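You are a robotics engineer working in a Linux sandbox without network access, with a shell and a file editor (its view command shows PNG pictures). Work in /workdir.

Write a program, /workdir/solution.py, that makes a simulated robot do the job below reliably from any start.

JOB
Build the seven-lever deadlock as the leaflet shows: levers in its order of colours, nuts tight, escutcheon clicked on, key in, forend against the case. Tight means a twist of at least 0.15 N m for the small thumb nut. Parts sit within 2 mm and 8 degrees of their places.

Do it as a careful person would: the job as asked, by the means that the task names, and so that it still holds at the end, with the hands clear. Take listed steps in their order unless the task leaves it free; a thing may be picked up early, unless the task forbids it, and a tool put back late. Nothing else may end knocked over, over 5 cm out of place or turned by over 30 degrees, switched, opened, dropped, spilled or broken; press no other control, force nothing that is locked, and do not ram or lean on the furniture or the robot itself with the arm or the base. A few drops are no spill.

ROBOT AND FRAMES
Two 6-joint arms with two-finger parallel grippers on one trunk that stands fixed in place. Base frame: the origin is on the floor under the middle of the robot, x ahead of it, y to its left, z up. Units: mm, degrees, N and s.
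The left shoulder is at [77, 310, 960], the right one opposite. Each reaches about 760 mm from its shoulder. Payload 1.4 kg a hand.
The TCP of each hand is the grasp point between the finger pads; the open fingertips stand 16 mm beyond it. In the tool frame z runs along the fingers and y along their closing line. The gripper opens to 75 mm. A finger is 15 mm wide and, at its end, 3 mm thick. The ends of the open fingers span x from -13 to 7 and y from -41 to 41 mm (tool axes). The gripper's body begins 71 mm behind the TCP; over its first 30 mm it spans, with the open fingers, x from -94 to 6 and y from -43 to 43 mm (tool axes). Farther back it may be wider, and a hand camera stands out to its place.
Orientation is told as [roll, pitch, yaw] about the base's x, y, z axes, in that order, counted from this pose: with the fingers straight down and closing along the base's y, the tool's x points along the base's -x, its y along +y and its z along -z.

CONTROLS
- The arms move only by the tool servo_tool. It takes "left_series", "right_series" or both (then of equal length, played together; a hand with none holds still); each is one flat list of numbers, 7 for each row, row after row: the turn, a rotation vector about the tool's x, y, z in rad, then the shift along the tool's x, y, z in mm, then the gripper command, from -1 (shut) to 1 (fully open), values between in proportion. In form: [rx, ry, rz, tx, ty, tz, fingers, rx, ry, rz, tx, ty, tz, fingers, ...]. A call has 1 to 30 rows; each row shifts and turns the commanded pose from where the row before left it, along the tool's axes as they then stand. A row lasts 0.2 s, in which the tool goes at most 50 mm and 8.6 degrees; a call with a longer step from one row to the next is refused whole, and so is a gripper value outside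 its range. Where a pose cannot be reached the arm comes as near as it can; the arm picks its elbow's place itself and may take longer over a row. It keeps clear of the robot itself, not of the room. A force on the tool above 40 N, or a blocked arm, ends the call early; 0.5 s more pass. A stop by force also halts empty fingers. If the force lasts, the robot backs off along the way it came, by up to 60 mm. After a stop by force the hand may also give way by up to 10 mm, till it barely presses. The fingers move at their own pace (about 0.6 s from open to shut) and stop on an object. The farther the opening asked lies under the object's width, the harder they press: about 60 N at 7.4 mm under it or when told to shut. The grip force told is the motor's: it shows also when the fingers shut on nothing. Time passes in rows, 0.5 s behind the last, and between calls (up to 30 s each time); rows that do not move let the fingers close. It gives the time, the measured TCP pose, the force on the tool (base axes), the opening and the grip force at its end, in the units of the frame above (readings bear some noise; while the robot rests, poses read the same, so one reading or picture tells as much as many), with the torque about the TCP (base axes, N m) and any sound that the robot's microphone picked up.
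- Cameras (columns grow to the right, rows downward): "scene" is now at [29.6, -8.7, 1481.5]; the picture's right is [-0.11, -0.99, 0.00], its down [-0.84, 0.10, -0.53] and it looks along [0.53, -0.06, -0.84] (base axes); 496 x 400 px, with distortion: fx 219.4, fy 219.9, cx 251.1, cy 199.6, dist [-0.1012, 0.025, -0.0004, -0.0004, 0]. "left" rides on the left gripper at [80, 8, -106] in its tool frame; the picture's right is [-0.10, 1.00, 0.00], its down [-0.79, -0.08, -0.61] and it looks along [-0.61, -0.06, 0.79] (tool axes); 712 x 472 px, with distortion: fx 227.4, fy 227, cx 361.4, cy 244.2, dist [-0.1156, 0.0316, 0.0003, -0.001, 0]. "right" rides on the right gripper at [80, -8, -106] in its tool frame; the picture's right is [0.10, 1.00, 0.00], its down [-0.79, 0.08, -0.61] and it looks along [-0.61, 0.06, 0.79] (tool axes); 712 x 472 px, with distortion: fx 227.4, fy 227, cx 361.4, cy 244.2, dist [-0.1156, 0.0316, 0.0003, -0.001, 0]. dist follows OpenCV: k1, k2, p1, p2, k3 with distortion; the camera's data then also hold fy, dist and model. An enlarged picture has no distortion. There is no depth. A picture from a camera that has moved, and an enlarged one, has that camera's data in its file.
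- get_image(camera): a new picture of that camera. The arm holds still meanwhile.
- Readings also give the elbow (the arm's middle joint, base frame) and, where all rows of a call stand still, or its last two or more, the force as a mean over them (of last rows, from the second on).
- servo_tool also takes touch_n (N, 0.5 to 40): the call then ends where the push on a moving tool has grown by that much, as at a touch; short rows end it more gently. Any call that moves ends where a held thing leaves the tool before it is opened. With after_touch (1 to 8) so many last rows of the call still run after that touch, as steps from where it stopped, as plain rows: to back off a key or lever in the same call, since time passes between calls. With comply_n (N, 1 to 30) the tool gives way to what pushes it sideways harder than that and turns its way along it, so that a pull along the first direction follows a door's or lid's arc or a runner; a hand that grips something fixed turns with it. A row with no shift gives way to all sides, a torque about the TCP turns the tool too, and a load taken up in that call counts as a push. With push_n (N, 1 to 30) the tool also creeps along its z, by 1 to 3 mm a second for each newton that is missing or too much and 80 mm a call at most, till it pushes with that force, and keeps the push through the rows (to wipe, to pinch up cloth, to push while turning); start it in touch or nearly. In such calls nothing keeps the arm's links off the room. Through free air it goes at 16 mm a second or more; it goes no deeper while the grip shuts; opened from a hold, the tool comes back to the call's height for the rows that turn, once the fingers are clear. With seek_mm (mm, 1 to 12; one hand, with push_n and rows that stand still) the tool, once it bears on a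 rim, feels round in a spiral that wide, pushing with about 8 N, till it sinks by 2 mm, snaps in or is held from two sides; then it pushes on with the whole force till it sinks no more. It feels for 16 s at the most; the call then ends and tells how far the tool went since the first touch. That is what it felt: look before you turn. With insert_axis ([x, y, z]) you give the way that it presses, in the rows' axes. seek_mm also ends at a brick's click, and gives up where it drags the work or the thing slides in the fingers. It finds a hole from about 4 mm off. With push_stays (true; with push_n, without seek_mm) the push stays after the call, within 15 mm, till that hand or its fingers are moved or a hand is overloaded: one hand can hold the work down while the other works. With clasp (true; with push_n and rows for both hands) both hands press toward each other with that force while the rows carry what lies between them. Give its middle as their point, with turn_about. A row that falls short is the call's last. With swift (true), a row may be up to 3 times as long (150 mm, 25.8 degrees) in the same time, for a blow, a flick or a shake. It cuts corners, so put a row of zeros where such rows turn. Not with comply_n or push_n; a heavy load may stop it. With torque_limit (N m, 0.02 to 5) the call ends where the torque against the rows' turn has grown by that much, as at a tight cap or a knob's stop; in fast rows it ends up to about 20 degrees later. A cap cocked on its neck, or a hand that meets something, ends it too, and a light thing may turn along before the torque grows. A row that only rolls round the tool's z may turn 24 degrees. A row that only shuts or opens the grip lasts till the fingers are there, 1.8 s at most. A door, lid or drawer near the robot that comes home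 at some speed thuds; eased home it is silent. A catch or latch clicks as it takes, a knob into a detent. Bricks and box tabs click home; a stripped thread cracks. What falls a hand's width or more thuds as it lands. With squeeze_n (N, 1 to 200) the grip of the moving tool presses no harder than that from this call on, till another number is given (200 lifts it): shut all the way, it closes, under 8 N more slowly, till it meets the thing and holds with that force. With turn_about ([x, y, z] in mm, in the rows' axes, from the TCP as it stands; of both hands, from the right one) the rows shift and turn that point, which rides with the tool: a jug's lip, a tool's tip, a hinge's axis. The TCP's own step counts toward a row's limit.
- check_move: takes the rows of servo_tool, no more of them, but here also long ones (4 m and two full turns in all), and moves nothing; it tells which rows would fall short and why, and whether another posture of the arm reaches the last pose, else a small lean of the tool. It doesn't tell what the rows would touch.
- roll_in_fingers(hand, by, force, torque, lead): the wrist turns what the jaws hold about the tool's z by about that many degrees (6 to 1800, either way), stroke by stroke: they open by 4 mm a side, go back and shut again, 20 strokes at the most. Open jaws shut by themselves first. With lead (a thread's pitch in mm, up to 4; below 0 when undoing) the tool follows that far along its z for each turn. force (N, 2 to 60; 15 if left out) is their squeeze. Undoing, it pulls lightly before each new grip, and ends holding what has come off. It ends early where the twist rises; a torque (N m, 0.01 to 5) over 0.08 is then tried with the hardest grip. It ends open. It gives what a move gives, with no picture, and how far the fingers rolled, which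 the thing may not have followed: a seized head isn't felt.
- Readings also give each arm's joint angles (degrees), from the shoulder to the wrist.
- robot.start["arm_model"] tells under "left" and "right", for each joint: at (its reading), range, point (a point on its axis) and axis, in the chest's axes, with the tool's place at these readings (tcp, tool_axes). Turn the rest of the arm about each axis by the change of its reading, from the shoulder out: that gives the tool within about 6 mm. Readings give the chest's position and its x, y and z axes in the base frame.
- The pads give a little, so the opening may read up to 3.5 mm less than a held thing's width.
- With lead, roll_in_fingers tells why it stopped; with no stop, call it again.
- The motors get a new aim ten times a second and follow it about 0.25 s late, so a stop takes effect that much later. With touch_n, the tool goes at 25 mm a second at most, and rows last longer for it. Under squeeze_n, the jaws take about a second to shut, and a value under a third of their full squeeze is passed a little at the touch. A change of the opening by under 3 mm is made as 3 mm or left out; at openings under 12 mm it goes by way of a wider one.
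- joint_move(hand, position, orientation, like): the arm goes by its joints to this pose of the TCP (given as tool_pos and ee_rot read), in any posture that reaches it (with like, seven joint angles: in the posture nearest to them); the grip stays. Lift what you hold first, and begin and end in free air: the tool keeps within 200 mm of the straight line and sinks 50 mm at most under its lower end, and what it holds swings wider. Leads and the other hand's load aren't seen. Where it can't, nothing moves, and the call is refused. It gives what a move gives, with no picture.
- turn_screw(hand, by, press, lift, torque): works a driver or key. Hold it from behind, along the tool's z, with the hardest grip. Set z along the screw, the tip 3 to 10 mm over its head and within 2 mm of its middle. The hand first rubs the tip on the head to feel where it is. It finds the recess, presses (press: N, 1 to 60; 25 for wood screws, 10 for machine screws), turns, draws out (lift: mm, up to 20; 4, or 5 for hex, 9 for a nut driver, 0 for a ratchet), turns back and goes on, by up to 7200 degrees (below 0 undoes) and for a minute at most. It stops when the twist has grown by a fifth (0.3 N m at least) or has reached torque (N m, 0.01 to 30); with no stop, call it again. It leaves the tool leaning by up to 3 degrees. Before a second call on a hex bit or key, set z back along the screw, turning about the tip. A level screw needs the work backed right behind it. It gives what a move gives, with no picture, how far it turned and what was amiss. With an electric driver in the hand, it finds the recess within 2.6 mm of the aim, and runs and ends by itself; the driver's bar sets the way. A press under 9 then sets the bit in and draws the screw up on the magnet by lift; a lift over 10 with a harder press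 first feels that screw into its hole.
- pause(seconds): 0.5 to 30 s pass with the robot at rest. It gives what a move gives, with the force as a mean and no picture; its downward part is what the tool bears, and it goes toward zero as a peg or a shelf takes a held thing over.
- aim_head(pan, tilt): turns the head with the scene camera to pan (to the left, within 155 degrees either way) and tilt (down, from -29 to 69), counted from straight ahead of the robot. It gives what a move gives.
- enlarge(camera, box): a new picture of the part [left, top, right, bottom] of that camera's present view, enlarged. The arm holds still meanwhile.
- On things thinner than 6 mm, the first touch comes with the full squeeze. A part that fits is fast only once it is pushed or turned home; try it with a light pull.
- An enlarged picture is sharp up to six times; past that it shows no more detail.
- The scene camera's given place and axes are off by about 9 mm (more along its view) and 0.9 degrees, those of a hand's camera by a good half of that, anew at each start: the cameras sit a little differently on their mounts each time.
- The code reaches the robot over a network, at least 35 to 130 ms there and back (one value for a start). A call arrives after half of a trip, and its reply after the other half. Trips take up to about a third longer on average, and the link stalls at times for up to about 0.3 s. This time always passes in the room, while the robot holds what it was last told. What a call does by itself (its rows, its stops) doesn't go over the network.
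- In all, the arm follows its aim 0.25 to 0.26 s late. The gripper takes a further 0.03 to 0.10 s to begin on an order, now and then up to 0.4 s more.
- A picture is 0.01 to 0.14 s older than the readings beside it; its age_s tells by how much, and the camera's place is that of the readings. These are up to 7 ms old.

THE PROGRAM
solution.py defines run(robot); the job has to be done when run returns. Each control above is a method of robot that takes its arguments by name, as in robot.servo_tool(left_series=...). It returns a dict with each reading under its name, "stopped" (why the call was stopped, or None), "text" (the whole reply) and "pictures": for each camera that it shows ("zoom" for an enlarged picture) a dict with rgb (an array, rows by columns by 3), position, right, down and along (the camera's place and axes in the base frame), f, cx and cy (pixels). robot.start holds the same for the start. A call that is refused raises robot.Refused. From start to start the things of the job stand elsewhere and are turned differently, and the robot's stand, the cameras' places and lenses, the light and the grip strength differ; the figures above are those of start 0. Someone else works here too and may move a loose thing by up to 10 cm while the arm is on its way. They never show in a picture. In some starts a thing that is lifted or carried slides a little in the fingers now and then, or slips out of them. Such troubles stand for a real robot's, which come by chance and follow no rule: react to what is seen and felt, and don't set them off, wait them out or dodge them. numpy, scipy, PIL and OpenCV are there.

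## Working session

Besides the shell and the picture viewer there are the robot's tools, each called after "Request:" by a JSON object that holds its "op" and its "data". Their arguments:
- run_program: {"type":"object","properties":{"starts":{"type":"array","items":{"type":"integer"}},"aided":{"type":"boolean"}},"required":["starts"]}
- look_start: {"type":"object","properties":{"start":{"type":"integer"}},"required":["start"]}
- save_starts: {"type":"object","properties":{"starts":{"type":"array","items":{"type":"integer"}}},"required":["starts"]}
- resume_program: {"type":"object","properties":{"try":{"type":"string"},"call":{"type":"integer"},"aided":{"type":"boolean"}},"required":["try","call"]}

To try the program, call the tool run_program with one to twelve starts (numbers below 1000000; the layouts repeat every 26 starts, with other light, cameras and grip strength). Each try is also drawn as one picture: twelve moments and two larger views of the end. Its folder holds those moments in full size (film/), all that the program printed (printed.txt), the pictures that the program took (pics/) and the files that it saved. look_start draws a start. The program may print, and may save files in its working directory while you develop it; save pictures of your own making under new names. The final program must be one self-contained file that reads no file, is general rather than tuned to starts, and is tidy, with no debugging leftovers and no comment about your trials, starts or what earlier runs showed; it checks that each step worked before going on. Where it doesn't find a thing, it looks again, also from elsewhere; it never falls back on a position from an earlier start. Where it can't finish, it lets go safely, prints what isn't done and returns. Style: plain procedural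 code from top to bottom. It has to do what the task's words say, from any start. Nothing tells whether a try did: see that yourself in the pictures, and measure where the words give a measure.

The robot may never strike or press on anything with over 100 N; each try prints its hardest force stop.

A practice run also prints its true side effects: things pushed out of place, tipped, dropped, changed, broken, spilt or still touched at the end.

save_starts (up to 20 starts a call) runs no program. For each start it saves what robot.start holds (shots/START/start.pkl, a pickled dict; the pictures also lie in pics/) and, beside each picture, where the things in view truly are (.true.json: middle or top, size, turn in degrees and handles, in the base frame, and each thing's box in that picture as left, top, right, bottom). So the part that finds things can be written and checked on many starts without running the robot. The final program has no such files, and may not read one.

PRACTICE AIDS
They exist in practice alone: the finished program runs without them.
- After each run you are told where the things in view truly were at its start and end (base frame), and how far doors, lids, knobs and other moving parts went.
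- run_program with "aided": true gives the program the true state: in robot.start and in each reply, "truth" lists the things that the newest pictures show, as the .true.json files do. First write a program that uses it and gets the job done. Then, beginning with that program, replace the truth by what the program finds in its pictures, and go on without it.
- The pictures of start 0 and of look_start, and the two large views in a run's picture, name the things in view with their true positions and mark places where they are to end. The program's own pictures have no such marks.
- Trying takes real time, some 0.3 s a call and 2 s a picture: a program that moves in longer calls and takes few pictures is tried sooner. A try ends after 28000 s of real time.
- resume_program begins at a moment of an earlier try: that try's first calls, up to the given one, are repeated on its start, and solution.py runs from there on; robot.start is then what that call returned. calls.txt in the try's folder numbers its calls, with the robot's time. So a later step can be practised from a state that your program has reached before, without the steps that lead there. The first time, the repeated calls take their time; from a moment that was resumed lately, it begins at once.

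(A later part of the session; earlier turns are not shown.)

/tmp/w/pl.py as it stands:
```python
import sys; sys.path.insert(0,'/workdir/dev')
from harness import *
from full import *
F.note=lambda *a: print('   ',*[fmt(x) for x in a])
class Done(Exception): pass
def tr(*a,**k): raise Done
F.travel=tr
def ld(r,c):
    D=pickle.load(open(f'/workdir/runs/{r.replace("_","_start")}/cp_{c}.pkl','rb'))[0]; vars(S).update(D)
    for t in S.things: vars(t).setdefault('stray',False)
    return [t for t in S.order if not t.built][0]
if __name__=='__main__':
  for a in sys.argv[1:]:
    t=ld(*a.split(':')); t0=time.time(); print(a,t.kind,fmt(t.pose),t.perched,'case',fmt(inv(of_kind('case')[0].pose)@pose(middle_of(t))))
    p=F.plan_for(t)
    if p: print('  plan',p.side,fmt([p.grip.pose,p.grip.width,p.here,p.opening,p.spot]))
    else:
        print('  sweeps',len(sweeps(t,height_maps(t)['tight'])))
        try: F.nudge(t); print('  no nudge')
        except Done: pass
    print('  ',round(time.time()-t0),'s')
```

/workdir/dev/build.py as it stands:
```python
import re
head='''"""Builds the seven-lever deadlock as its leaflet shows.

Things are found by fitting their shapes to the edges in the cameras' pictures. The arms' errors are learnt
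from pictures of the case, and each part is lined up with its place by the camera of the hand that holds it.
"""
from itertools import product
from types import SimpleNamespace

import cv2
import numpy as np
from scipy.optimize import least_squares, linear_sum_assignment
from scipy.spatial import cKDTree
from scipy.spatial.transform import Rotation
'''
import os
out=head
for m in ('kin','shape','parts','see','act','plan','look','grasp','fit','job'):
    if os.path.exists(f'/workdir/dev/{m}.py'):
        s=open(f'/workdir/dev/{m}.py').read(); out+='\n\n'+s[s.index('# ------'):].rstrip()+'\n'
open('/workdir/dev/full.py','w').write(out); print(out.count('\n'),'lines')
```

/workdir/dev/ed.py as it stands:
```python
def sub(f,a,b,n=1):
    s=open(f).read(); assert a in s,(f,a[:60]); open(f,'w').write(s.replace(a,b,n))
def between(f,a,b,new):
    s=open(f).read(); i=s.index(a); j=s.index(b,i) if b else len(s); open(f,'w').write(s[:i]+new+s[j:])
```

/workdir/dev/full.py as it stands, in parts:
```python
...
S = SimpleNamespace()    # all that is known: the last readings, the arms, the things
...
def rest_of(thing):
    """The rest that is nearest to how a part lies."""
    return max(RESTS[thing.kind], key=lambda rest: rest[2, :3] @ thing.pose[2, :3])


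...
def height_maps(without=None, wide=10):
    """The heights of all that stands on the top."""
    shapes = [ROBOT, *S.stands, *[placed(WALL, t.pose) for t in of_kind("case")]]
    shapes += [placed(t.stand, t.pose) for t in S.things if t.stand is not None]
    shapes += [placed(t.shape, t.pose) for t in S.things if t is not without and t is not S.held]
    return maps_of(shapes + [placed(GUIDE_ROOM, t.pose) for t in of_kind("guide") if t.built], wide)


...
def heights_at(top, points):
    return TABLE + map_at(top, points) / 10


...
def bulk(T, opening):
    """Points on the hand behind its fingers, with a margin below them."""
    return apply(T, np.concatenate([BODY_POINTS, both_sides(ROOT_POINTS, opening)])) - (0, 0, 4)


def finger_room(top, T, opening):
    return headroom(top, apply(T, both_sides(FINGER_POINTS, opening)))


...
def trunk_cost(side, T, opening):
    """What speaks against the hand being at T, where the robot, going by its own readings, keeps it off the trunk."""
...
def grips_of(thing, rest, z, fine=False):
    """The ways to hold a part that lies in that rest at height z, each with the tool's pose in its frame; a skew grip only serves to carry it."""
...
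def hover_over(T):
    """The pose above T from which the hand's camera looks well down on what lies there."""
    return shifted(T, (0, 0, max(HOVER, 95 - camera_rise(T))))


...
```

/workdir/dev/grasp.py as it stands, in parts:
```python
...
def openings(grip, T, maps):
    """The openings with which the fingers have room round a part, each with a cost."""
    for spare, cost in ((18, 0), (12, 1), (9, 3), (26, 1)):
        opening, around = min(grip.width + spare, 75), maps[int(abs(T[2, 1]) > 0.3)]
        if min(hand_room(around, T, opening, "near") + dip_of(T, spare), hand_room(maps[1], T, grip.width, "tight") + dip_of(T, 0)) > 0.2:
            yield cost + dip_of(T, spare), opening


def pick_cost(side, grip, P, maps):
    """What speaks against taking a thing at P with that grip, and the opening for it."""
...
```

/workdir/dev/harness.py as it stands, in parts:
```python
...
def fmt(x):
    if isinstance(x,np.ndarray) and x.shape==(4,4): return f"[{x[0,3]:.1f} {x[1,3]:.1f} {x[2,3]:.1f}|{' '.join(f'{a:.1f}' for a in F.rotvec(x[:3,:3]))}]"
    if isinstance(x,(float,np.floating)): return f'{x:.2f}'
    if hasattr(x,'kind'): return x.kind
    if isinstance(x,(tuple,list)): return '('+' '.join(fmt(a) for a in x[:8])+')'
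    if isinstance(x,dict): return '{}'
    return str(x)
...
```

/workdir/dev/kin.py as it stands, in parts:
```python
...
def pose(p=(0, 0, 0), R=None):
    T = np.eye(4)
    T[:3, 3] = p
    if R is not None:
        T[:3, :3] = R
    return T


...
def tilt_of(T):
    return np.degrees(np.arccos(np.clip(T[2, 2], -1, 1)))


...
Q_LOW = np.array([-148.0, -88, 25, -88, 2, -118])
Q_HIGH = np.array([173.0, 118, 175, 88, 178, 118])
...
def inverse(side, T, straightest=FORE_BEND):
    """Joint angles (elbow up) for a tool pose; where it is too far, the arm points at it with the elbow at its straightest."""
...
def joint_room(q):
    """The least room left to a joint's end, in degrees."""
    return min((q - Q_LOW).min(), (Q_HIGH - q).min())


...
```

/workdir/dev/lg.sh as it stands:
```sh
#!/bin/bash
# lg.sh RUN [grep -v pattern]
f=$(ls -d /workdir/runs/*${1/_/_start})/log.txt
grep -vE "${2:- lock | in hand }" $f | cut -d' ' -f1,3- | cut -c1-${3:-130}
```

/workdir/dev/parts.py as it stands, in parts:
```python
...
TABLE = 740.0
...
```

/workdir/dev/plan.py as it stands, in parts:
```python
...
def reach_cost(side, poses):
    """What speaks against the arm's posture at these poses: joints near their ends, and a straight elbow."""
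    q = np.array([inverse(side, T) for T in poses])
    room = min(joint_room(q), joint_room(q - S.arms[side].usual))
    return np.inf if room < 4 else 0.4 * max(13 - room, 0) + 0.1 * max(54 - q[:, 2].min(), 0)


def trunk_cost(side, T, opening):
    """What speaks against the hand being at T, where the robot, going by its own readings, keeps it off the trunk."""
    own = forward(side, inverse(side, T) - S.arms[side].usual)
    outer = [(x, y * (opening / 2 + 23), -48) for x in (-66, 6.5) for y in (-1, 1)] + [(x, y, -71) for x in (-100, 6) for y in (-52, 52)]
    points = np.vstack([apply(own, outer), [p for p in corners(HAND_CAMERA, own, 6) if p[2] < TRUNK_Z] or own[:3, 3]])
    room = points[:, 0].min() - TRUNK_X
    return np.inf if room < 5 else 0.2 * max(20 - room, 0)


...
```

```bash
cd /workdir/dev; sed -n '/^def measure_seated/,/^def grip_nut\|^def tighten/p' fit.py | head -190; ./lg.sh 74_132 'zzzz' 200 | tail -52 | head -24
```

```text
def measure_seated(side, thing):
    """Looks at a part in the lock; gives its pose in its seat's frame, or None where it does not show there."""
    set_jaws(side, 75)
    view = look_at_lock(side, thing)
    if view is None:
        return None
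    guess, hide = inv(view["pose"]) @ thing.seat, screens(view, near(thing.seat[:3, 3], thing))
    starts = [guess @ pose(inv(thing.seat)[:3, :3] @ way_in(thing) * d) for d in np.arange(0, thing.clear + 3, 2.5)]
    starts += [guess @ pose(R=rot((*tilt, 0))) for tilt in product((-2, 0, 2), repeat=2) if thing.kind == "key"]
    fits = [refine(view, looks(thing), T, T, (2, 2, 2, 1, 1, 1.5), hide, (4, 2.5, 1.5, 1)) for T in starts]
    T, score = max(fits, key=lambda fit: fit[1] + 0.05 * (fit is fits[0]))
    note("seated", thing, score, fits[0][1], inv(guess) @ T)
    found = inv(guess) @ T
    if score < (0.33 if thing.kind in ("cover", "key") else 0.44):
        return None
    if thing.kind == "lever" and found[2, 3] < 0 and lever_missing(view, thing):
        return None
    if thing.kind == "cover" and own_share(view, looks(thing), T, hide, lock_marks(view)) < 0.6 * score:
        return None
    return found


def look_again(thing):
    """Measures a part in the lock from other sides; gives the hand and what measure_seated gives."""
    maps, tried = height_maps(), [joints(S.working)]
    options = [(side, q) for side in SIGN for q in viewpoints(side, thing.seat[:3, 3], maps, 85)]
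    for _ in range(min(2, len(options))):
        side, q = max(options, key=lambda option: min(abs(option[1][5] - seen[5]) for seen in tried) + 100 * (option[0] == S.working))
        tried.append(q)
        travel(side, forward(side, q))
        found = measure_seated(side, thing)
        if found is not None:
            return side, found
    return S.working, None


def see_home(side, thing, clicks):
    """Checks that a part that was let go sits in its place, and pushes it where it does not; False where it has to be taken again."""
    for pushes in range(4):
        found = measure_seated(side, thing)
        if found is None:
            side, found = look_again(thing)
        if found is None:
            find_again(thing)
            return False
        thing.pose, thing.perched = thing.seat @ found, True
        high = (thing.pose - thing.seat)[:3, 3] @ way_in(thing)
        aside = np.linalg.norm((thing.pose - thing.seat)[:3, 3] - high * way_in(thing))
        fast = thing.kind != "escutcheon" or S.clicks > clicks and pushes > 0
        if thing.kind == "nut":
            return high < 10 and aside < 3
        if aside > 3 or pushes == 3:
            break
        if high < 1.7 and gap(thing.pose, thing.seat)[1] < 4.5 and fast:
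            return True
        side = push_home(thing, max(high, 0), 3 * pushes)
    return aside < 3 and high < 2.4 and fast


def put_in(side, thing, width):
    """Takes the held part to its seat and lets it go there; False where it does not go in."""
    maps = height_maps()
    travel(side, shifted(hand_for(thing, thing.clear + 4), (0, 0, 6)))
    for attempt in range(4 if thing.kind in ON_EDGE else 3):
        if not S.watching and (attempt or thing.kind in ("escutcheon", *ON_EDGE)):
            post_watcher(side)
        sight_held()
        goal = 5.0 if thing.kind == "nut" else SHORT.get(thing.kind) or release_height(maps, hand_for(thing, 0), width)
        if feed_in(side, thing, goal) and sink(side, thing, goal):
            note("before release", goal, off_seat(thing))
            let_go(side, maps, thing.clear - 2.8 - off_seat(thing)[0], BACK_OFF * (thing.kind == "key" and width > 5))
            return True
        move(side, shifted(hand(side), way_in(thing) * (thing.clear + 5 - off_seat(thing)[0])), 3)
    return False


def after_slip(side, thing):
    """Takes the empty hand clear; True where the part fell right at its seat, else it is looked for."""
    thing.pose, S.held = held_pose(), None
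    note("SLIPPED", thing, thing.pose)
    glide(side, [joints(side)], free=False)
    set_jaws(side, S.width + 4)
    move(side, shifted(hand(side), (0, 0, 35)), 4)
    if np.linalg.norm((thing.pose - thing.seat)[:2, 3]) < (12 if thing.kind == "forend" else 5):
        return True
    find_again(thing)
    return False


def install(thing):
    """Fetches a part and puts it in, by way of the bare top where it has to be turned over or taken anew."""
    failures = nudges = 0
    for _ in range(24):
        plan = plan_for(thing)
        if plan is None:
            nudges += 1
            if nudges > 5:
                raise Stuck(f"no hand can take the {thing.kind} to its place")
            if thing.stand is None:
                nudge(thing)
            find_again(thing)
            continue
        side, clicks = plan.side, S.clicks
        note("plan", thing, side, plan.grip.pose, plan.here, plan.there, plan.opening, plan.spot)
        try:
            if not pick(thing, plan):
                continue
            if plan.spot is not None:
                set_down(side, plan.spot)
                continue
            thing.seat = plan.seat
            if not put_in(side, thing, plan.grip.width):
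                failures += 1
                if failures == 3:
                    raise Stuck(f"the {thing.kind} does not go in")
                set_down(side)
                continue
            if thing.kind in SHORT:
                side = push_home(thing, SHORT[thing.kind])
        except Slipped:
            if not after_slip(side, thing):
                continue
        if see_home(side, thing, clicks):
            thing.pose, thing.built = shifted(thing.seat, (0, 0, 5.0 * (thing.kind == "nut"))), True
            return
    raise Stuck(f"the {thing.kind} cannot be taken")


# ---------------------------------------------------------------- the nuts
STROKE_STEP = 7.5


def stroke_for(nut):
    """The arm, and the poses of its best clockwise stroke round a nut at its seat."""
    maps, best = height_maps(nut), (-np.inf, None, None)
    for side in SIGN:
        for lean in LEANS:
            poses = [pose(nut.seat[:3, 3]) @ grip_pose(yaw, lean, 0, 0, 3) for yaw in np.arange(180, -181, -STROKE_STEP)]
            costs = [reach_cost(side, (T, shifted(T, (0, 0, 20)))) if hand_room(maps, T, 36, "near") > 1 else np.inf for T in poses]
            for count in range(4, 26):
                for k in range(len(poses) - count + 1):
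                    worth = count - 3 * max(costs[k:k + count]) - 2 * lean_cost(lean) + 3 * (side == S.working)
                    if worth > best[0]:
                        best = (worth, side, poses[k:k + count])
    if best[1] is None:
        raise Stuck("no hand can turn the nut")
    return best[1:]


def nut_height(side, nut):
    """Measures how far a nut on its stud stands above its seat."""
    view = look_at_lock(side)
    if view:
        starts = [inv(view["pose"]) @ shifted(nut.seat, (0, 0, z)) for z in np.arange(0, 12, 1.5)]
        hide = screens(view, of_kind("escutcheon"))
        fits = [refine(view, nut.shape, T, T, (0.3, 0.3, 0.01, 0.5, 0.5, 1.5), hide, (3, 2, 1.5, 1)) for T in starts]
        T = max(fits, key=lambda fit: fit[1])[0]
        note("nut", [round(f[1], 2) for f in fits])
        nut.pose = flat(*nut.seat[:2, 3], (view["pose"] @ T)[2, 3])
    return nut.pose[2, 3] - nut.seat[2, 3]


def run_down(side, nut, stroke):
    """Turns a nut down with a grip so light that it slips when the nut seats; False where the nut does not get there."""
    span = STROKE_STEP * (len(stroke) - 1)
    heights, spare, patience = [], 850.0, int(1800 / span)
    while spare > 0:
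        heights.append(nut_height(side, nut))
        note("height", heights[-1], nutyaw())
        height = np.median(heights[-3:])
        if height < 1.5:
            spare -= span
        elif len(heights) > patience + 2 and np.median(heights[-patience - 3:-patience]) - height < 0.8:
            return False
        poses = [shifted(T, (0, 0, max(height - 0.5, 0))) for T in stroke]
        move(side, poses[0], 3, within=2.0)
        set_jaws(side, 0, 12)
        glide(side, [inverse(side, shifted(T, (0, 0, -2))) for T in poses], free=False)
        set_jaws(side, 36)
        glide(side, [inverse(side, T) for T in poses[::-1]])
    return True


def nip_up(side, nut, stroke):
    """Turns a seated nut on with the hardest grip, till it holds the wrist back through a quarter turn, or for a whole turn."""
    centre, span = pose(nut.seat[:3, 3]), min(STROKE_STEP * (len(stroke) - 1), 45)
    held_back = 0.0
    for _ in range(int(540 / span)):
        look_at_lock(side)
        move(side, stroke[0], 3, within=1.0)
437 v122 bearings 0.74 [-1.1 4.3 -6.3|-0.3 0.1 0.5]
437 v122 lying escutcheon ()
437 v122 lying escutcheon ()
453 v123 lying escutcheon ()
453 v123 lying escutcheon ()
455 v124 lying escutcheon ((0.78 4.59 [176.8 -273.8 740.2|0.8 5.4 78.6]) (0.74 4.54 [177.1 -273.8 740.9|-0.1 4.4 78.7]) (0.79 4.41 [176.8 -273.8 740.2|1.2 5.1 78.5]))
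458 v125 confirm escutcheon [176.8 -273.8 740.2|0.8 5.4 78.6] ((0.82 3.18 [180.4 -270.9 744.3|-1.0 0.4 77.6]) (0.82 3.03 [180.4 -271.0 744.3|-1.1 0.4 77.6]))
458 v125 found again escutcheon [180.4 -270.9 740.0|0.0 0.0 77.6] False
458 v125 plan escutcheon right [1.3 -6.1 22.1|-93.8 -115.9 -30.5] 6.40 inf 39.60 [300.0 -60.0 740.0|0.0 0.0 15.0]
461 v126 locate escutcheon (0.73 0.49) [-2.7 4.5 1.7|-0.1 0.1 0.3]
461 v126 CHECKPOINT lost escutcheon real 1371
463 v127 bearings 0.75 [-2.0 -0.3 -6.4|0.0 0.1 -0.2]
463 v127 lying escutcheon ((0.79 4.74 [178.8 -273.4 745.5|2.6 1.6 77.8]) (0.80 4.72 [178.4 -273.3 744.9|4.2 2.2 78.0]) (0.79 4.70 [178.6 -273.3 745.7|3.8 2.5 77.7]))
466 v128 confirm escutcheon [178.8 -273.4 745.5|2.6 1.6 77.8] ((0.80 3.09 [180.5 -270.8 744.0|-0.6 0.2 78.3]) (0.80 2.96 [180.4 -271.2 743.7|-1.3 0.5 78.5]))
466 v128 found again escutcheon [180.5 -270.8 740.0|0.0 0.0 78.3] False
466 v128 plan escutcheon right [0.0 -6.5 21.9|-105.4 -105.4 -36.3] 5.76 inf 33.60 [300.0 -60.0 740.0|0.0 0.0 60.0]
469 v129 locate escutcheon (0.69) [-2.7 5.2 1.5|0.2 -0.1 -0.6]
469 v129 CHECKPOINT lost escutcheon real 1450
471 v130 bearings 0.79 [-2.4 0.8 -6.1|0.0 -0.0 -0.0]
471 v130 lying escutcheon ((0.78 4.75 [179.3 -273.7 745.8|3.3 1.5 77.6]) (0.79 4.66 [178.9 -273.7 745.7|5.1 3.2 77.7]) (0.78 4.60 [179.2 -273.7 745.9|3.9 2.1 77.5]))
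474 v131 confirm escutcheon [179.3 -273.7 745.8|3.3 1.5 77.6] ((0.80 3.11 [182.6 -270.7 745.4|-0.7 0.3 77.4]) (0.80 2.99 [182.6 -270.6 745.5|-0.7 0.4 76.7]))
474 v131 found again escutcheon [182.6 -270.7 740.0|0.0 0.0 77.4] False
474 v131 plan escutcheon right [0.0 -6.5 21.9|-105.4 -105.4 -36.3] 4.76 inf 39.60 [300.0 -60.0 740.0|0.0 0.0 60.0]
477 v132 locate escutcheon (0.69) [-2.8 7.0 0.1|0.1 -0.1 0.5]
```

```bash
cd /workdir/dev; cat kin.py | sed -n 60,129p; grep -n "TRUNK\|^ROBOT" parts.py; cd /tmp/w; cat > r132.py <<'E'
from pl import *
t=ld('074_132','461'); print(fmt(t.pose)); side='right'
rest=rest_of(t); maps=[height_maps(w,5) for w in (None,t)]
rows=[]
for g in grips_of(t,rest,TABLE,True):
    T=t.pose@g.pose; q=np.array([inverse(side,P) for P in (T,hover_over(T))])
    rows.append((min(joint_room(q),joint_room(q-S.arms[side].usual)),q[0],q[1],trunk_cost(side,T,40),tilt_of(T)))
for r in sorted(rows,key=lambda r:-r[0])[:25]: print(r)
print(S.arms[side].usual,Q_LOW,Q_HIGH)
E
python3 r132.py
```

```text
    return pose(T[:3, 3] + np.asarray(d, float), T[:3, :3])


# ---------------------------------------------------------------- arm kinematics
SIGN = {"left": 1.0, "right": -1.0}
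Q_LOW = np.array([-148.0, -88, 25, -88, 2, -118])
Q_HIGH = np.array([173.0, 118, 175, 88, 178, 118])
SHOULDER_Z = 960.0
UPPER, FORE, FORE_BEND = 264.0, np.hypot(60, 245), np.degrees(np.arctan2(60, 245))
WRIST, HAND_Z, HAND_X = 74.0, 166.3, 44.0


def links(side, q):
    """Elbow, wrist joint, wrist centre and tool pose for the six joint angles."""
    s = SIGN[side]
    R = rot((0, 0, -s * q[0]))
    p = np.array([60.0, 300 * s, SHOULDER_Z]) + R @ (20, 0, 0)
    elbow = p + R @ rot((0, q[1], 0)) @ (0, 0, UPPER)
    joint = elbow + R @ rot((0, q[1] + q[2], 0)) @ (-60, 0, 245)
    R = R @ rot((0, q[1] + q[2] + q[3], 0))
    centre = joint + R @ (0, 0, WRIST)
    R = R @ rot((-s * q[4], 0, 0)) @ rot((0, q[5], 0)) @ rot((90 * s, 0, 0))
    return elbow, joint, centre, pose(centre + R @ (HAND_X, 0, HAND_Z), R)


def forward(side, q):
    return links(side, q)[3]


def inverse(side, T, straightest=FORE_BEND):
    """Joint angles (elbow up) for a tool pose; where it is too far, the arm points at it with the elbow at its straightest."""
    s = SIGN[side]
    R = T[:3, :3]
    w = T[:3, 3] - R @ (HAND_X, 0, HAND_Z) - (60.0, 300 * s, SHOULDER_Z)
    a = np.arctan2(w[1], w[0])
    c, n = np.cos(a), np.sin(a)
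    L = np.array([[c, n, 0], [-n, c, 0], [0, 0, 1]]) @ R
    pitch = np.arctan2(L[0, 2], L[2, 2]) % (2 * np.pi)
    r = np.hypot(w[0], w[1]) - 20 - WRIST * np.sin(pitch)
    h = w[2] - WRIST * np.cos(pitch)
    k = (r * r + h * h - UPPER ** 2 - FORE ** 2) / (2 * UPPER * FORE)
    bend = max(np.arccos(np.clip(k, -1, 1)), np.radians(straightest - FORE_BEND))
    q1 = np.arctan2(r, h) - np.arctan2(FORE * np.sin(bend), UPPER + FORE * np.cos(bend))
    c, n = np.cos(pitch), np.sin(pitch)
    M = np.array([[c, 0, -n], [0, 1, 0], [n, 0, c]]) @ L
    q4 = np.arctan2(M[2, 2], -s * M[1, 2])
    q5 = np.arctan2(s * M[0, 1], M[0, 0])
    return np.degrees([-s * a, q1, bend, pitch - q1 - bend, q4, q5]) + (0, 0, FORE_BEND, -FORE_BEND, 0, 0)


def joint_room(q):
    """The least room left to a joint's end, in degrees."""
    return min((q - Q_LOW).min(), (Q_HIGH - q).min())


def read_pose(reply, side):
    R = Rotation.from_euler("xyz", reply[side + "_ee_rot"], degrees=True).as_matrix()
    return pose(reply[side + "_tool_pos"], R @ FINGERS_DOWN)


def tool_pose(p, yaw=0.0, lean=0.0):
    """Fingers down, turned by yaw about the vertical, then leaned about their closing line."""
    return pose(p, rot((0, 0, yaw)) @ FINGERS_DOWN @ rot((0, lean, 0)))


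def jacobian(side, q):
    """Shift (mm) and turn (rad) of the tool, in base axes, for each radian of each joint."""
    T = forward(side, q)
    steps = [forward(side, q + 0.01 * e) for e in np.eye(6)]
    return np.array([np.r_[S[:3, 3] - T[:3, 3], np.radians(rotvec(S[:3, :3] @ T[:3, :3].T))] for S in steps]).T / np.radians(0.01)
152:TRUNK_X, TRUNK_Z = 166.0, 893.0
153:ROBOT = plain(join(block(-100, TRUNK_X, -410, 410, 800, TRUNK_Z), block(-100, 70, -50, 50, 893, 1300)))
[175.4 -272.6 740.0|0.0 0.0 77.9]
(np.float64(39.71236300003525), array([  0.3,  33.5, 135.3,  39.7,  84. ,  10.9]), array([  0.3,  25.7, 135. ,  47.8,  84. ,  10.9]), inf, np.float64(151.0))
(np.float64(39.68568653569315), array([-12. ,  36.6, 135.2,  40.3,  77.9,  18.6]), array([-12. ,  28.5, 135.3,  48.2,  77.9,  18.6]), inf, np.float64(145.99999999999997))
(np.float64(39.545529421537864), array([ 41.9,  38. , 134.8,  40.7, 103.8, -19.8]), array([ 41.9,  29.9, 135.2,  48.5, 103.8, -19.8]), inf, np.float64(144.0))
(np.float64(39.521896442433615), array([ -6.3,  35.5, 134.6,  40.6,  80.7,  15.2]), array([ -6.3,  27.7, 134.6,  48.5,  80.7,  15.2]), inf, np.float64(148.0))
(np.float64(39.3364373686953), array([-18.4,  39.4, 134.6,  41.1,  74.5,  20.8]), array([-18.4,  31.3, 135.2,  48.7,  74.5,  20.8]), inf, np.float64(142.0))
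(np.float64(39.30233406583213), array([  6.5,  34. , 134.1,  40.7,  86.8,   5.7]), array([  6.5,  26.4, 133.8,  48.7,  86.8,   5.7]), inf, np.float64(151.0))
(np.float64(39.29050897524297), array([ 35.7,  35.1, 135.7,  39.6, 100.5, -17.3]), array([ 35.7,  27.1, 135.7,  47.7, 100.5, -17.3]), inf, np.float64(148.0))
(np.float64(39.15692082973837), array([-12.2,  37.6, 134.3,  41.1,  77.7,  18.2]), array([-12.2,  29.6, 134.6,  48.8,  77.7,  18.2]), inf, np.float64(145.0))
(np.float64(39.11575496253596), array([-18.1,  38.4, 135.4,  40.3,  74.7,  21.2]), array([-18.1,  30.2, 135.9,  48. ,  74.7,  21.2]), inf, np.float64(142.99999999999997))
(np.float64(39.07972430836912), array([ 41.7,  37. , 135.7,  39.9, 103.6, -20.2]), array([ 41.7,  28.9, 135.9,  47.8, 103.6, -20.2]), inf, np.float64(145.0))
(np.float64(39.03424408274394), array([ 16.7,  34.2, 133.7,  41.1,  91.6,  -2.8]), array([ 16.7,  26.6, 133.4,  49. ,  91.6,  -2.8]), inf, np.float64(151.0))
(np.float64(38.97334530181142), array([ 11.6,  34.2, 133.6,  41.1,  89.2,   1.5]), array([ 11.6,  26.6, 133.3,  49. ,  89.2,   1.5]), inf, np.float64(151.0))
(np.float64(38.9410254262485), array([ 36.1,  37.1, 134. ,  41.3, 100.9, -16.6]), array([ 36.1,  29.2, 134.2,  49.1, 100.9, -16.6]), inf, np.float64(146.0))
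(np.float64(38.86209058373919), array([ 42.1,  39. , 134. ,  41.6, 104. , -19.4]), array([ 42.1,  31. , 134.5,  49.1, 104. , -19.4]), inf, np.float64(143.0))
(np.float64(38.83066230320091), array([ 30.5,  35.9, 133.7,  41.4,  98.1, -13.2]), array([ 30.5,  28.2, 133.7,  49.2,  98.1, -13.2]), inf, np.float64(148.0))
(np.float64(38.64603769680963), array([ 30. ,  33. , 136.4,  38.8,  97.6, -14. ]), array([ 30. ,  25. , 136. ,  47. ,  97.6, -14. ]), inf, np.float64(151.0))
(np.float64(38.64594990373794), array([ 11.6,  31.2, 136.4,  38.4,  89.2,   1.6]), array([ 11.6,  23.5, 135.8,  46.8,  89.2,   1.6]), inf, np.float64(154.0))
(np.float64(38.56699949058367), array([ 16.6,  31.2, 136.4,  38.3,  91.4,  -3. ]), array([ 16.6,  23.4, 135.8,  46.7,  91.4,  -3. ]), inf, np.float64(154.0))
(np.float64(38.460511013047466), array([-12.4,  38.6, 133.5,  42. ,  77.5,  17.8]), array([-12.4,  30.6, 133.8,  49.5,  77.5,  17.8]), inf, np.float64(144.0))
(np.float64(38.40082069419276), array([-17.9,  37.4, 136.3,  39.4,  75. ,  21.7]), array([-17.9,  29.2, 136.6,  47.3,  75. ,  21.7]), inf, np.float64(144.0))
(np.float64(38.35388399694298), array([ 41.5,  36. , 136.5,  39.1, 103.4, -20.6]), array([ 41.5,  27.8, 136.6,  47.1, 103.4, -20.6]), inf, np.float64(146.0))
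(np.float64(38.23319607503194), array([ 36.3,  38.1, 133.1,  42.2, 101.1, -16.3]), array([ 36.3,  30.2, 133.4,  49.8, 101.1, -16.3]), inf, np.float64(145.0))
(np.float64(38.21942069844263), array([  6.7,  31. , 136.8,  38. ,  87. ,   6.1]), array([  6.7,  23.2, 136.2,  46.4,  87. ,   6.1]), inf, np.float64(154.0))
(np.float64(38.17366564896243), array([ 42.3,  40. , 133.2,  42.4, 104.3, -19. ]), array([ 42.3,  32. , 133.7,  49.8, 104.3, -19. ]), inf, np.float64(142.0))
(np.float64(38.149512620831814), array([-11.6,  34.6, 136.9,  38.6,  78.3,  19.3]), array([-11.6,  26.4, 136.8,  46.8,  78.3,  19.3]), inf, np.float64(148.0))
[-0.7 -0.2  1.   1.1  0.8 -3.9] [-148.  -88.   25.  -88.    2. -118.] [173. 118. 175.  88. 178. 118.]
```

```bash
cd /workdir/dev; cat act.py | sed -n 1,203p; grep -n "reach_cost\|trunk_cost\|pick_cost" *.py | grep -v "^full\|^final\|^old\|^safe" | cut -c1-150 | grep "^fit\|^look\|^grasp\|^plan"
```

```text
from itertools import product
from types import SimpleNamespace
from parts import *
from see import *

# ---------------------------------------------------------------- working the robot
STIFFNESS = np.array([80.0, 80, 80, 10, 10, 10])    # N m for each radian that a joint is off its aim
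FRICTION = np.array([0.14, 0.38, 0.32, 0.25, 0.18, 0.26])    # degrees by which a joint trails its aim
MOST_SAG = np.array([14.0, 14, 14, 2, 2, 2])    # mm and degrees by which the hand may be aimed beyond its goal
S = SimpleNamespace()    # all that is known: the last readings, the arms, the things


class Stuck(Exception):
    """The job cannot go on."""


class Slipped(Exception):
    """The held part has left the fingers."""


def command(control, **args):
    reply = getattr(S.robot, control)(**args)
    S.now.update(reply)
    S.clicks += "click" in reply["text"] or "snap" in reply["text"]
    return reply


def read_joints(side):
    return inverse(side, read_pose(S.now, side))


def joints(side):
    """The arm's true joint angles."""
    return read_joints(side) + S.arms[side].offset


def hand(side):
    return forward(side, joints(side))


def camera(side):
    return hand(side) @ S.arms[side].mount


def aim_for(side, q):
    """The aim at which the arm comes to rest with the true joint angles q: joint angles as read, and a shift and turn on top of them."""
    arm = S.arms[side]
    return np.r_[np.clip(q - arm.offset, Q_LOW, Q_HIGH), arm.sag]


def aim_pose(side, aim):
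    T = forward(side, aim[:6])
    return pose(T[:3, 3] + aim[6:9], rot(aim[9:]) @ T[:3, :3])


def learn_sag(side, q, gain):
    """Corrects later aims by how far the arm has come to rest from the joint angles q."""
    arm, A, B = S.arms[side], hand(side), forward(side, q)
    arm.sag = np.clip(arm.sag + gain * np.r_[B[:3, 3] - A[:3, 3], rotvec(B[:3, :3] @ A[:3, :3].T)], -MOST_SAG, MOST_SAG)


def anchor(side):
    """Sets the arm's aim afresh, near where it is."""
    arm = S.arms[side]
    arm.aim = aim_for(side, joints(side))
    T = aim_pose(side, arm.aim)
    turn = Rotation.from_matrix(T[:3, :3] @ FINGERS_DOWN).as_euler("xyz", degrees=True)
    try:
        command("joint_move", hand=side, position=T[:3, 3].tolist(), orientation=turn.tolist(), like=S.now[side + "_joint angles"])
    except S.robot.Refused:
        arm.aim = np.r_[read_joints(side), np.zeros(6)]


def steps(side, a, b):
    """Poses from the aim a to the aim b, none farther from the last than a row can go."""
    mm, degrees = gap(aim_pose(side, a), aim_pose(side, b))
    if mm < 45 and degrees < 8 and abs(b - a)[:6].max() < 12:
        return [aim_pose(side, b)]
    return steps(side, a, (a + b) / 2) + steps(side, (a + b) / 2, b)


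def send(side, aims, **options):
    """Plays aims as rows; False where the arm was stopped or fell short."""
    arm = S.arms[side]
    rows, last, C = [], arm.aim, aim_pose(side, arm.aim)
    for aim in aims:
        for T in steps(side, last, aim):
            D, C = inv(C) @ T, T
            rows.append([*np.radians(rotvec(D[:3, :3])), *D[:3, 3], arm.opening / 37.5 - 1])
        last = aim
    for k in range(0, len(rows), 30):
        reply = command("servo_tool", **{side + "_series": np.ravel(rows[k:k + 30]).tolist()}, **options)
        gone = S.held is not None and ("left the tool" in reply["text"] or reply[S.working + "_opening"] < 0.4 * S.width)
        if gone or reply["stopped"] or "out of reach" in reply["text"]:
            arm.aim, arm.lost = np.r_[read_joints(side), np.zeros(6)], True
            if gone:
                raise Slipped
            return False
    arm.aim = last
    return True


def glide(side, goals, free=True, extra=0.0):
    """Leads the arm through true joint angles, aiming ahead of them by the joints' friction and sag, and by extra.

    False where it was stopped, or was held back on a way that should be free.
    """
    arm = S.arms[side]
    q, aims = joints(side), []
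    for goal, more in zip(goals, np.broadcast_to(extra, (len(goals), 6))):
        arm.way = np.clip(arm.way + (goal - q) / 0.04, -1, 1)
        aims.append(aim_for(side, goal + arm.way * FRICTION + more))
        q = goal
    done = send(side, aims)
    if done and free:
        if gap(hand(side), forward(side, q))[0] > 18:
            arm.sag, arm.lost = np.zeros(6), True
            send(side, [aim_for(side, joints(side))] * 2)
            return False
        learn_sag(side, q, 0.45)
    return done


def eased(n):
    return 0.5 - 0.5 * np.cos(np.pi * np.arange(1, n + 1) / n)


def line(side, A, B, pace):
    """Joint angles along a straight way, about pace mm a row."""
    mm, degrees = gap(A, B)
    return [inverse(side, blend(A, B, s)) for s in eased(int(max(mm / pace, degrees / 4)) + 2)]


def settle(side, T):
    """Brings the hand to T from close by, with a fading shake that frees the joints from their friction."""
    arm, goal = S.arms[side], inverse(side, T)
    shake = [FRICTION * (1, 1, -1, 1, 1, 1) * size * (-1) ** k for k, size in enumerate(np.linspace(2.3, 0.7, 8)) for _ in range(2)]
    arm.way = np.zeros(6)
    done = send(side, [aim_for(side, goal + step) for step in (*shake, 0)])
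    if done:
        learn_sag(side, goal, 0.7)
    return done


def move(side, T, pace=8.0, within=None):
    """Moves the hand straight to T, and corrects till it is within so many mm."""
    if gap(hand(side), T)[0] > 4 or within is None:
        if not glide(side, line(side, hand(side), T, pace)):
            return False
    for _ in range(3):
        if within is None or gap(hand(side), T)[0] < within:
            break
        if not settle(side, T):
            return False
    return True


def set_jaws(side, opening, squeeze=200.0):
    arm = S.arms[side]
    arm.opening = float(np.clip(opening, 0, 75))
    send(side, [arm.aim], squeeze_n=squeeze)
    return S.now[side + "_opening"]


def load_angles(side, force, point=None):
    """How far the joints' aims must lie beyond them for the hand to press with that force (N) at that point."""
    T = hand(side)
    moment = np.zeros(3) if point is None else np.cross(point - T[:3, 3], force)
    return np.degrees(jacobian(side, joints(side)).T @ np.r_[force, moment] / 1000 / STIFFNESS)


def lens_pixels(name, P):
    """Where points (camera frame) lie in a camera's plain picture."""
    lens = S.lenses[name]
    xy = np.clip(P[:, :2] / np.maximum(P[:, 2:], 10), -2, 2)
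    r2 = (xy ** 2).sum(1, keepdims=True)
    return xy * (1 + lens["dist"][0] * r2 + lens["dist"][1] * r2 ** 2) * lens["f"] + (lens["cx"], lens["cy"])


def enlarge(name, low, high):
    """An enlarged picture that holds the pixels from low to high."""
    size = S.lenses[name]["size"]
    half = size * np.clip(((high - low) / size).max(), 1 / 6, 1) / 2
    mid = np.clip((low + high) / 2, half, size - half)
    return command("enlarge", camera=name, box=[int(v) for v in (*(mid - half), *(mid + half))])["pictures"]["zoom"]


def eye(name):
    """The true pose of a camera."""
    return S.head if name == "scene" else camera(name)


def look(name, points):
    """An enlarged view round the points (base frame)."""
    uv = lens_pixels(name, apply(inv(eye(name)), points))
    uv = np.clip(uv, 0, S.lenses[name]["size"])
    return {**make_view(enlarge(name, uv.min(0), uv.max(0))), "pose": eye(name), "name": name}


def corners(shape, T, margin=0.0):
    points = np.concatenate([shape["quads"].reshape(-1, 3), shape["ends"].reshape(-1, 3)])
    low, high = points.min(0) - margin, points.max(0) + margin
    return apply(T, [np.where([k & 1, k & 2, k & 4], high, low) for k in range(8)])
fit.py:42:            if down < 0.2 * depth and abs(y) < 520 and reach_cost(other, [T]) + trunk_cost(other, T, 75) < 2:
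fit.py:160:                cost = reach_cost(side, (T, shifted(T, (0, 0, 25)), end))
fit.py:326:            costs = [reach_cost(side, (T, shifted(T, (0, 0, 20)))) if hand_room(maps, T, 36, "near") > 1 else np.inf for T in poses]
grasp.py:100:def pick_cost(side, grip, P, maps):
grasp.py:103:    cost = reach_cost(side, (T, hover_over(T)))
grasp.py:105:        if trunk_cost(side, T, opening) < np.inf:
grasp.py:106:            return cost + more + trunk_cost(side, T, opening), opening
grasp.py:126:        cost = reach_cost(side, (T, entry, shifted(entry, (0, 0, 15)))) + max(-camera_rise(T), 0)
grasp.py:161:    cost = reach_cost(side, (T, shifted(T @ flat(z=-BACK_OFF), (0, 0, 30))))
grasp.py:163:        return cost + trunk_cost(side, T @ flat(z=-BACK_OFF), opening)
grasp.py:189:            after = min([cost + pick_cost(side, grip, L @ rest, maps)[0] for cost, side, grip in onward] + [35 if gain > 0.1 else np.inf]
grasp.py:208:            cost, opening = pick_cost(side, grip, thing.pose, maps)
grasp.py:247:    if mm > 6 or degrees > 8 or pick_cost(side, grip, thing.pose, maps)[1] < plan.opening:
grasp.py:358:        cost += reach_cost(side, (hover_over(T), T, poses[-1])) + max(trunk_cost(side, P, 30) for P in poses) + lean_cost(lean)
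look.py:496:            if len(P) > 3 and trunk_cost(side, forward(side, q), 75) < np.inf:
plan.py:122:def reach_cost(side, poses):
plan.py:129:def trunk_cost(side, T, opening):
```

```bash
cd /workdir/dev; cat > e.py <<'E'
from ed import *
sub('plan.py','''def reach_cost(side, poses):
    """What speaks against the arm's posture at these poses: joints near their ends, and a straight elbow."""''','''def reach_cost(side, poses, close=False):
    """What speaks against the arm's posture at these poses: joints near their ends, which close lets come nearer, and a straight elbow."""''')
sub('plan.py','''    return np.inf if room < 4 else 0.4 * max(13 - room, 0) + 0.1 * max(54 - q[:, 2].min(), 0)''','''    return np.inf if room < (2 if close else 4) else 0.4 * max(13 - room, 0) + 3 * max(4 - room, 0) + 0.1 * max(54 - q[:, 2].min(), 0)''')
sub('plan.py','def trunk_cost(side, T, opening):','def trunk_cost(side, T, opening, close=False):')
sub('plan.py','''    return np.inf if room < 5 else 0.2 * max(20 - room, 0)''','''    return np.inf if room < (-5 if close else 5) else 0.2 * max(20 - room, 0) + max(5 - room, 0)''')
sub('grasp.py','def pick_cost(side, grip, P, maps):','def pick_cost(side, grip, P, maps, close=False):')
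sub('grasp.py','''    cost = reach_cost(side, (T, hover_over(T)))
    for more, opening in openings(grip, T, maps) if cost < np.inf else ():
        if trunk_cost(side, T, opening) < np.inf:
            return cost + more + trunk_cost(side, T, opening), opening''','''    cost = reach_cost(side, (T, hover_over(T)), close)
    for more, opening in openings(grip, T, maps) if cost < np.inf else ():
        more += trunk_cost(side, T, opening, close)
        if more < np.inf:
            return cost + more, opening''')
sub('grasp.py','cost, opening = pick_cost(side, grip, thing.pose, maps)','cost, opening = pick_cost(side, grip, thing.pose, maps, fine)')
sub('grasp.py','pick_cost(side, grip, thing.pose, maps)[1] < plan.opening','pick_cost(side, grip, thing.pose, maps, True)[1] < plan.opening')
E
python3 e.py; python3 build.py; cd /tmp/w; python3 pl.py 074_132:461 074_132:477; cd /workdir/dev; ./lg.sh 74_138 'zzzz' 190 | grep -A28 "^572" | cut -c1-190
```

```text
2514 lines
074_132:461 escutcheon [175.4 -272.6 740.0|0.0 0.0 77.9] False case [314.2 -201.4 6.0|0.0 0.0 90.7]
  sweeps 18
  no nudge
   6 s
074_132:477 escutcheon [175.1 -272.0 740.0|0.0 0.0 77.9] False case [313.5 -201.8 6.0|0.0 0.0 90.7]
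  sweeps 18
  no nudge
   6 s
572 v136 SLIPPED nut [488.6 -30.3 807.9|-0.0 0.0 62.8]
575 v136 CHECKPOINT lost nut real 1938
578 v137 bearings 0.89 [-5.8 -1.9 -0.6|-0.0 0.1 -1.3]
578 v137 lying nut ()
578 v137 lying nut ()
594 v138 lying nut ()
594 v138 lying nut ((0.60 1.28 [468.2 41.9 788.2|-18.5 -35.4 -46.8]) (0.56 1.19 [468.7 42.5 788.2|-11.7 -38.4 -51.4]) (0.55 1.16 [468.5 42.0 788.4|-15.7 -39.6 -48.8]))
596 v139 bearings 0.57 [0.9 0.4 -0.6|0.1 0.6 0.1]
596 v139 confirm nut [468.2 41.9 788.2|-18.5 -35.4 -46.8] ()
598 v140 bearings 0.69 [2.8 2.1 0.9|-0.2 0.2 0.6]
598 v140 lying nut ()
598 v140 lying nut ()
601 v141 bearings 0.82 [-7.9 0.0 -4.0|-0.3 -0.2 -1.2]
601 v141 lying nut ()
601 v141 lying nut ()
603 v142 bearings 0.59 [-0.8 -0.1 2.4|-0.2 -0.2 0.0]
603 v142 lying nut ()
603 v142 lying nut ()
606 v143 bearings 0.53 [0.7 -0.2 -2.4|-0.4 0.1 -0.0]
606 v143 lying nut ()
606 v143 lying nut ()
609 v144 lying nut ()
609 v144 lying nut ()
611 v145 bearings 0.74 [-2.1 0.0 -2.3|-0.4 -0.1 0.2]
611 v145 lying nut ()
611 v145 lying nut ()
614 v146 lying nut ((0.56 1.60 [379.9 -283.4 756.7|2.5 6.8 106.0]) (0.56 1.59 [379.8 -283.9 757.2|0.6 10.5 105.7]) (0.56 1.58 [381.0 -283.5 756.7|-3.6 2.9 105.8]))
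616 v147 confirm nut [379.9 -283.4 756.7|2.5 6.8 106.0] ()
616 v147 lying nut ((0.65 2.02 [386.7 -294.9 748.1|-8.3 -31.3 -137.1]) (0.65 2.00 [385.7 -295.0 748.2|-15.7 -28.9 -134.8]) (0.64 1.94 [385.8 -295.2 747.8|-14.7 -30.0 -134.5]))
```

```bash
cd /tmp/w; cat > r132.py <<'E'
from pl import *
t=ld('074_132','461'); print(fmt(t.pose)); side='right'
rest=rest_of(t); maps=[height_maps(w,5) for w in (None,t)]
rows=[]
for g in grips_of(t,rest,TABLE,True):
    T=t.pose@g.pose; q=np.array([inverse(side,P) for P in (T,hover_over(T))])
    rm=min(joint_room(q),joint_room(q-S.arms[side].usual))
    if rm>2 and trunk_cost(side,T,40,True)<np.inf:
        B=bulk(T,40); hr=B[:,2]-heights_at(maps[1]['wide'],B)
        rows.append((rm,q[0],trunk_cost(side,T,40,True),tilt_of(T),finger_room(maps[0]['near'],T,40),finger_room(maps[1]['near'],T,40),hr.min(),B[hr.argmin()]))
for r in sorted(rows,key=lambda r:r[2])[:25]: print(fmt(r))
E
python3 r132.py; cd /workdir/dev; sed -n 120,153p parts.py; ./lg.sh 74_138 'lying nut \(\)|bearings' 150 | tail -32; tail -5 ../runs/074_start138/printed.txt
```

```text
[175.4 -272.6 740.0|0.0 0.0 77.9]
(33.97 [  6.1  41.  127.8  47.1  86.4   5. ] 0.00 144.00 -140.92 -140.92 -2.44 [ 168.2 -304.6  890.6])
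(33.20 [  6.   42.  126.9  48.   86.3   4.9] 0.00 143.00 -140.76 -140.76 -2.31 [ 170.6 -304.6  890.7])
(32.43 [  6.   42.9 126.   48.9  86.3   4.8] 0.00 142.00 -140.60 -140.60 2.95 [ 292.1 -251.3  743. ])
(32.04 [ 11.5  43.2 125.5  49.3  89.    1.2] 0.00 142.00 -143.93 -143.93 -2.22 [ 169.5 -252.   890.8])
(34.74 [  6.1  40.  128.7  46.2  86.4   5.1] 0.12 145.00 -141.08 -141.08 -2.62 [ 165.7 -304.6  890.4])
(33.48 [ -0.6  42.4 127.3  47.7  83.    9.1] 0.15 142.00 -144.54 -144.54 -2.22 [ 166.5 -303.4  890.8])
(32.82 [ 11.5  42.2 126.4  48.4  89.1   1.3] 0.18 143.00 -144.01 -144.01 -2.31 [ 170.8 -273.4  890.7])
(35.50 [  6.2  39.  129.6  45.3  86.5   5.2] 0.53 146.00 -141.24 -141.24 -2.84 [ 163.3 -304.6  890.2])
(34.24 [ -0.5  41.4 128.2  46.8  83.1   9.3] 0.55 143.00 -144.61 -144.61 -2.31 [ 164.1 -302.9  890.7])
(33.59 [ 11.5  41.2 127.3  47.5  89.1   1.3] 0.57 144.00 -143.74 -143.74 -2.44 [ 170.2 -284.4  890.6])
(35.00 [ -0.4  40.4 129.1  45.9  83.2   9.5] 0.94 144.00 -144.68 -144.68 -2.44 [ 161.7 -302.4  890.6])
(34.37 [ 11.5  40.2 128.2  46.6  89.1   1.3] 0.97 145.00 -143.83 -143.83 -2.62 [ 169.6 -295.3  890.4])
(35.75 [ -0.3  39.4 130.   45.   83.3   9.7] 1.34 145.00 -144.19 -144.19 -2.62 [ 159.3 -301.9  890.4])
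(35.14 [ 11.5  39.2 129.1  45.7  89.1   1.3] 1.36 146.00 -143.92 -143.92 -2.84 [ 169.  -306.2  890.2])
(35.18 [ -7.2  41.5 129.4  45.8  79.7  13.4] 1.45 142.00 -146.50 -146.50 -2.29 [ 170.3 -305.4  890.7])
(32.11 [ 16.9  43.1 125.6  49.3  91.8  -2.3] 1.52 142.00 -146.01 -146.01 -2.22 [ 169.6 -263.3  890.8])
(36.50 [ -0.2  38.4 130.9  44.1  83.4   9.9] 1.74 146.00 -144.26 -144.26 -2.84 [ 156.9 -301.4  890.2])
(35.91 [ -7.1  40.5 130.3  44.9  79.9  13.7] 1.82 143.00 -146.50 -146.50 -2.31 [ 158.  -299.9  890.7])
(32.89 [ 16.9  42.1 126.5  48.3  91.8  -2.4] 1.89 143.00 -146.04 -146.04 -2.31 [ 171.  -274.2  890.7])
(36.64 [ -6.9  39.5 131.2  44.1  80.   14. ] 2.19 144.00 -146.50 -146.50 -2.44 [ 155.8 -298.9  890.6])
(33.66 [ 16.9  41.1 127.4  47.4  91.8  -2.4] 2.26 144.00 -146.06 -146.06 -2.44 [ 168.7 -275.1  890.6])
(37.05 [-12.8  40.6 131.8  43.7  77.1  17.1] 2.53 142.00 -146.50 -146.50 -2.29 [ 164.7 -304.   890.7])
(37.99 [ -0.   36.4 132.6  42.4  83.6  10.3] 2.54 148.00 -144.42 -144.42 -3.43 [ 152.1 -300.4  889.6])
(37.36 [ -6.8  38.5 132.   43.2  80.2  14.3] 2.56 145.00 -146.50 -146.50 -2.62 [ 153.6 -297.9  890.4])
(34.44 [ 16.9  40.1 128.3  46.5  91.7  -2.5] 2.64 145.00 -146.08 -146.08 -2.62 [ 170.  -286.   890.4])
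    "lever": [(180, 0, 0), *SIDES[:2]],
    "cover": [(180, 0, 0)],
    "nut": [SIDES[0], (180, 0, 0)],
    "escutcheon": [*SIDES, (180, 0, 0)],
    "key": [*SIDES[2:], (87, 0, 0)],
    "forend": SIDES[2:],
}
RESTS = {kind: [np.eye(4)] + [resting(kind, turn) for turn in turns] for kind, turns in TUMBLES.items()}
# What some of the parts rest on at first, in the part's frame, and how high it holds them.
STANDS = {
    "lever": (18.0, plain(join(block(-29, 29, -31, 31, -18, -8), block(-20, -14, -31, 31, -8, 0), block(14, 20, -31, 31, -8, 0)))),
    "cover": (18.0, join(block(-35, 35, -27, 27, -18, -8), block(-35, 35, -17.9, -12.1, -8, 0), block(-35, 35, 12.1, 17.9, -8, 0))),
    "key": (6.0, socket(rect(-30, 30, -31.5, 24.5), 21.7, keyhole(0, 7, 3.6, -10.5))),
    "forend": (6.0, socket(rect(-22, 22, -52, 52), 7.8, rect(-5, 5, -48, 48))),
}
# Flat outlines by which each kind is searched for on the whole top.
MARKS = {
    "case": SHAPES["case"],
    "guide": solid(rect(-8, 8, -9, 9, 2), 21.5, 22, [keyhole(3.5, 6.5, 3.3, -7)]),
    "slide": solid(rect(-53.5, 22.75, -10, 10), 3, TAIL, [rect(-49, -35.5, -3.5, 3.5)]),
    "lever": SHAPES["lever"],
    "cover": STANDS["cover"][1],
    "nut": solid(circle(0, 0, 20), 10.5, 11, [circle(0, 0, 5.4)]),
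    "escutcheon": solid(rect(-10.8, 10.8, -13.3, 13.3, 6.7), 11.5, 12, [KEYHOLE]),
    "key": block(-30, 30, -31.5, 24.5, 21.2, 21.7),
    "forend": block(-22, 22, -52, 52, 7.3, 7.8),
}
# The guide stands loose in its pocket: the fingers keep out of this room round it.
GUIDE_ROOM = block(-10, 10, -11, 11, 0, 23.3)
# The wall at the bench's left end, with a margin for the arm, in the lock's frame.
WALL = block(-900, -620, -600, 600, 0, 700)
# The trunk that carries the arms, and the head's mast.
TRUNK_X, TRUNK_Z = 166.0, 893.0
ROBOT = plain(join(block(-100, TRUNK_X, -410, 410, 800, TRUNK_Z), block(-100, 70, -50, 50, 893, 1300)))
618 v148 confirm nut [386.7 -294.9 748.1|-8.3 -31.3 -137.1] ((0.50 1.20 [377.2 -288.5 759.9|-115.2 -81.8 24.1]) (0.51 1.20 [377.3 -288.5 759.8|-120.6 
625 v151 lying nut ((0.46 0.95 [250.7 116.1 768.5|43.1 31.2 63.0]))
628 v152 confirm nut [250.7 116.1 768.5|43.1 31.2 63.0] ()
650 v161 lying nut ((0.50 1.48 [677.2 -325.8 769.2|64.8 -9.7 142.0]) (0.50 1.48 [677.3 -325.9 769.0|65.2 -11.1 143.9]) (0.50 1.48 [677.1 -325.6 769.3|
652 v162 confirm nut [677.2 -325.8 769.2|64.8 -9.7 142.0] ()
Traceback recent call last):
 File "/workdir/dev/full.py", line 2306, in install
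   if not put_in(side, thing, plan.grip.width):
          ~~~~~~^^^^^^^^^^^^^^^^^^^^^^^^^^^^^^
 File "/workdir/dev/harness.py", line 112, in put_in
   if S.now[side+'_opening']<0.4*width: raise F.Slipped
                                        ^^^^^^^^^^^^^^^
full.Slipped

During of the above exception, another exception occurred:

Traceback recent call last):
 File "/workdir/dev/full.py", line 2491, in run
   install(to_do[0])
   ~~~~~~~^^^^^^^^^^
 File "/workdir/dev/full.py", line 2315, in install
   if not after_slip(side, thing):
          ~~~~~~~~~~^^^^^^^^^^^^^
 File "/workdir/dev/full.py", line 2280, in after_slip
   find_again(thing)
   ~~~~~~~~~~^^^^^^^
 File "/workdir/dev/harness.py", line 101, in find_again
   S.seek=True; save('lost '+t.kind); S.seek=False; _find(t)
                                                    ~~~~~^^^
 File "/workdir/dev/full.py", line 1571, in find_again
   raise Stuck(f"the {thing.kind} is nowhere to be seen")
full.Stuck: nut is nowhere to be seen
Stopped: the nut is nowhere to be seen. Not done: nut, escutcheon, key, forend.
```

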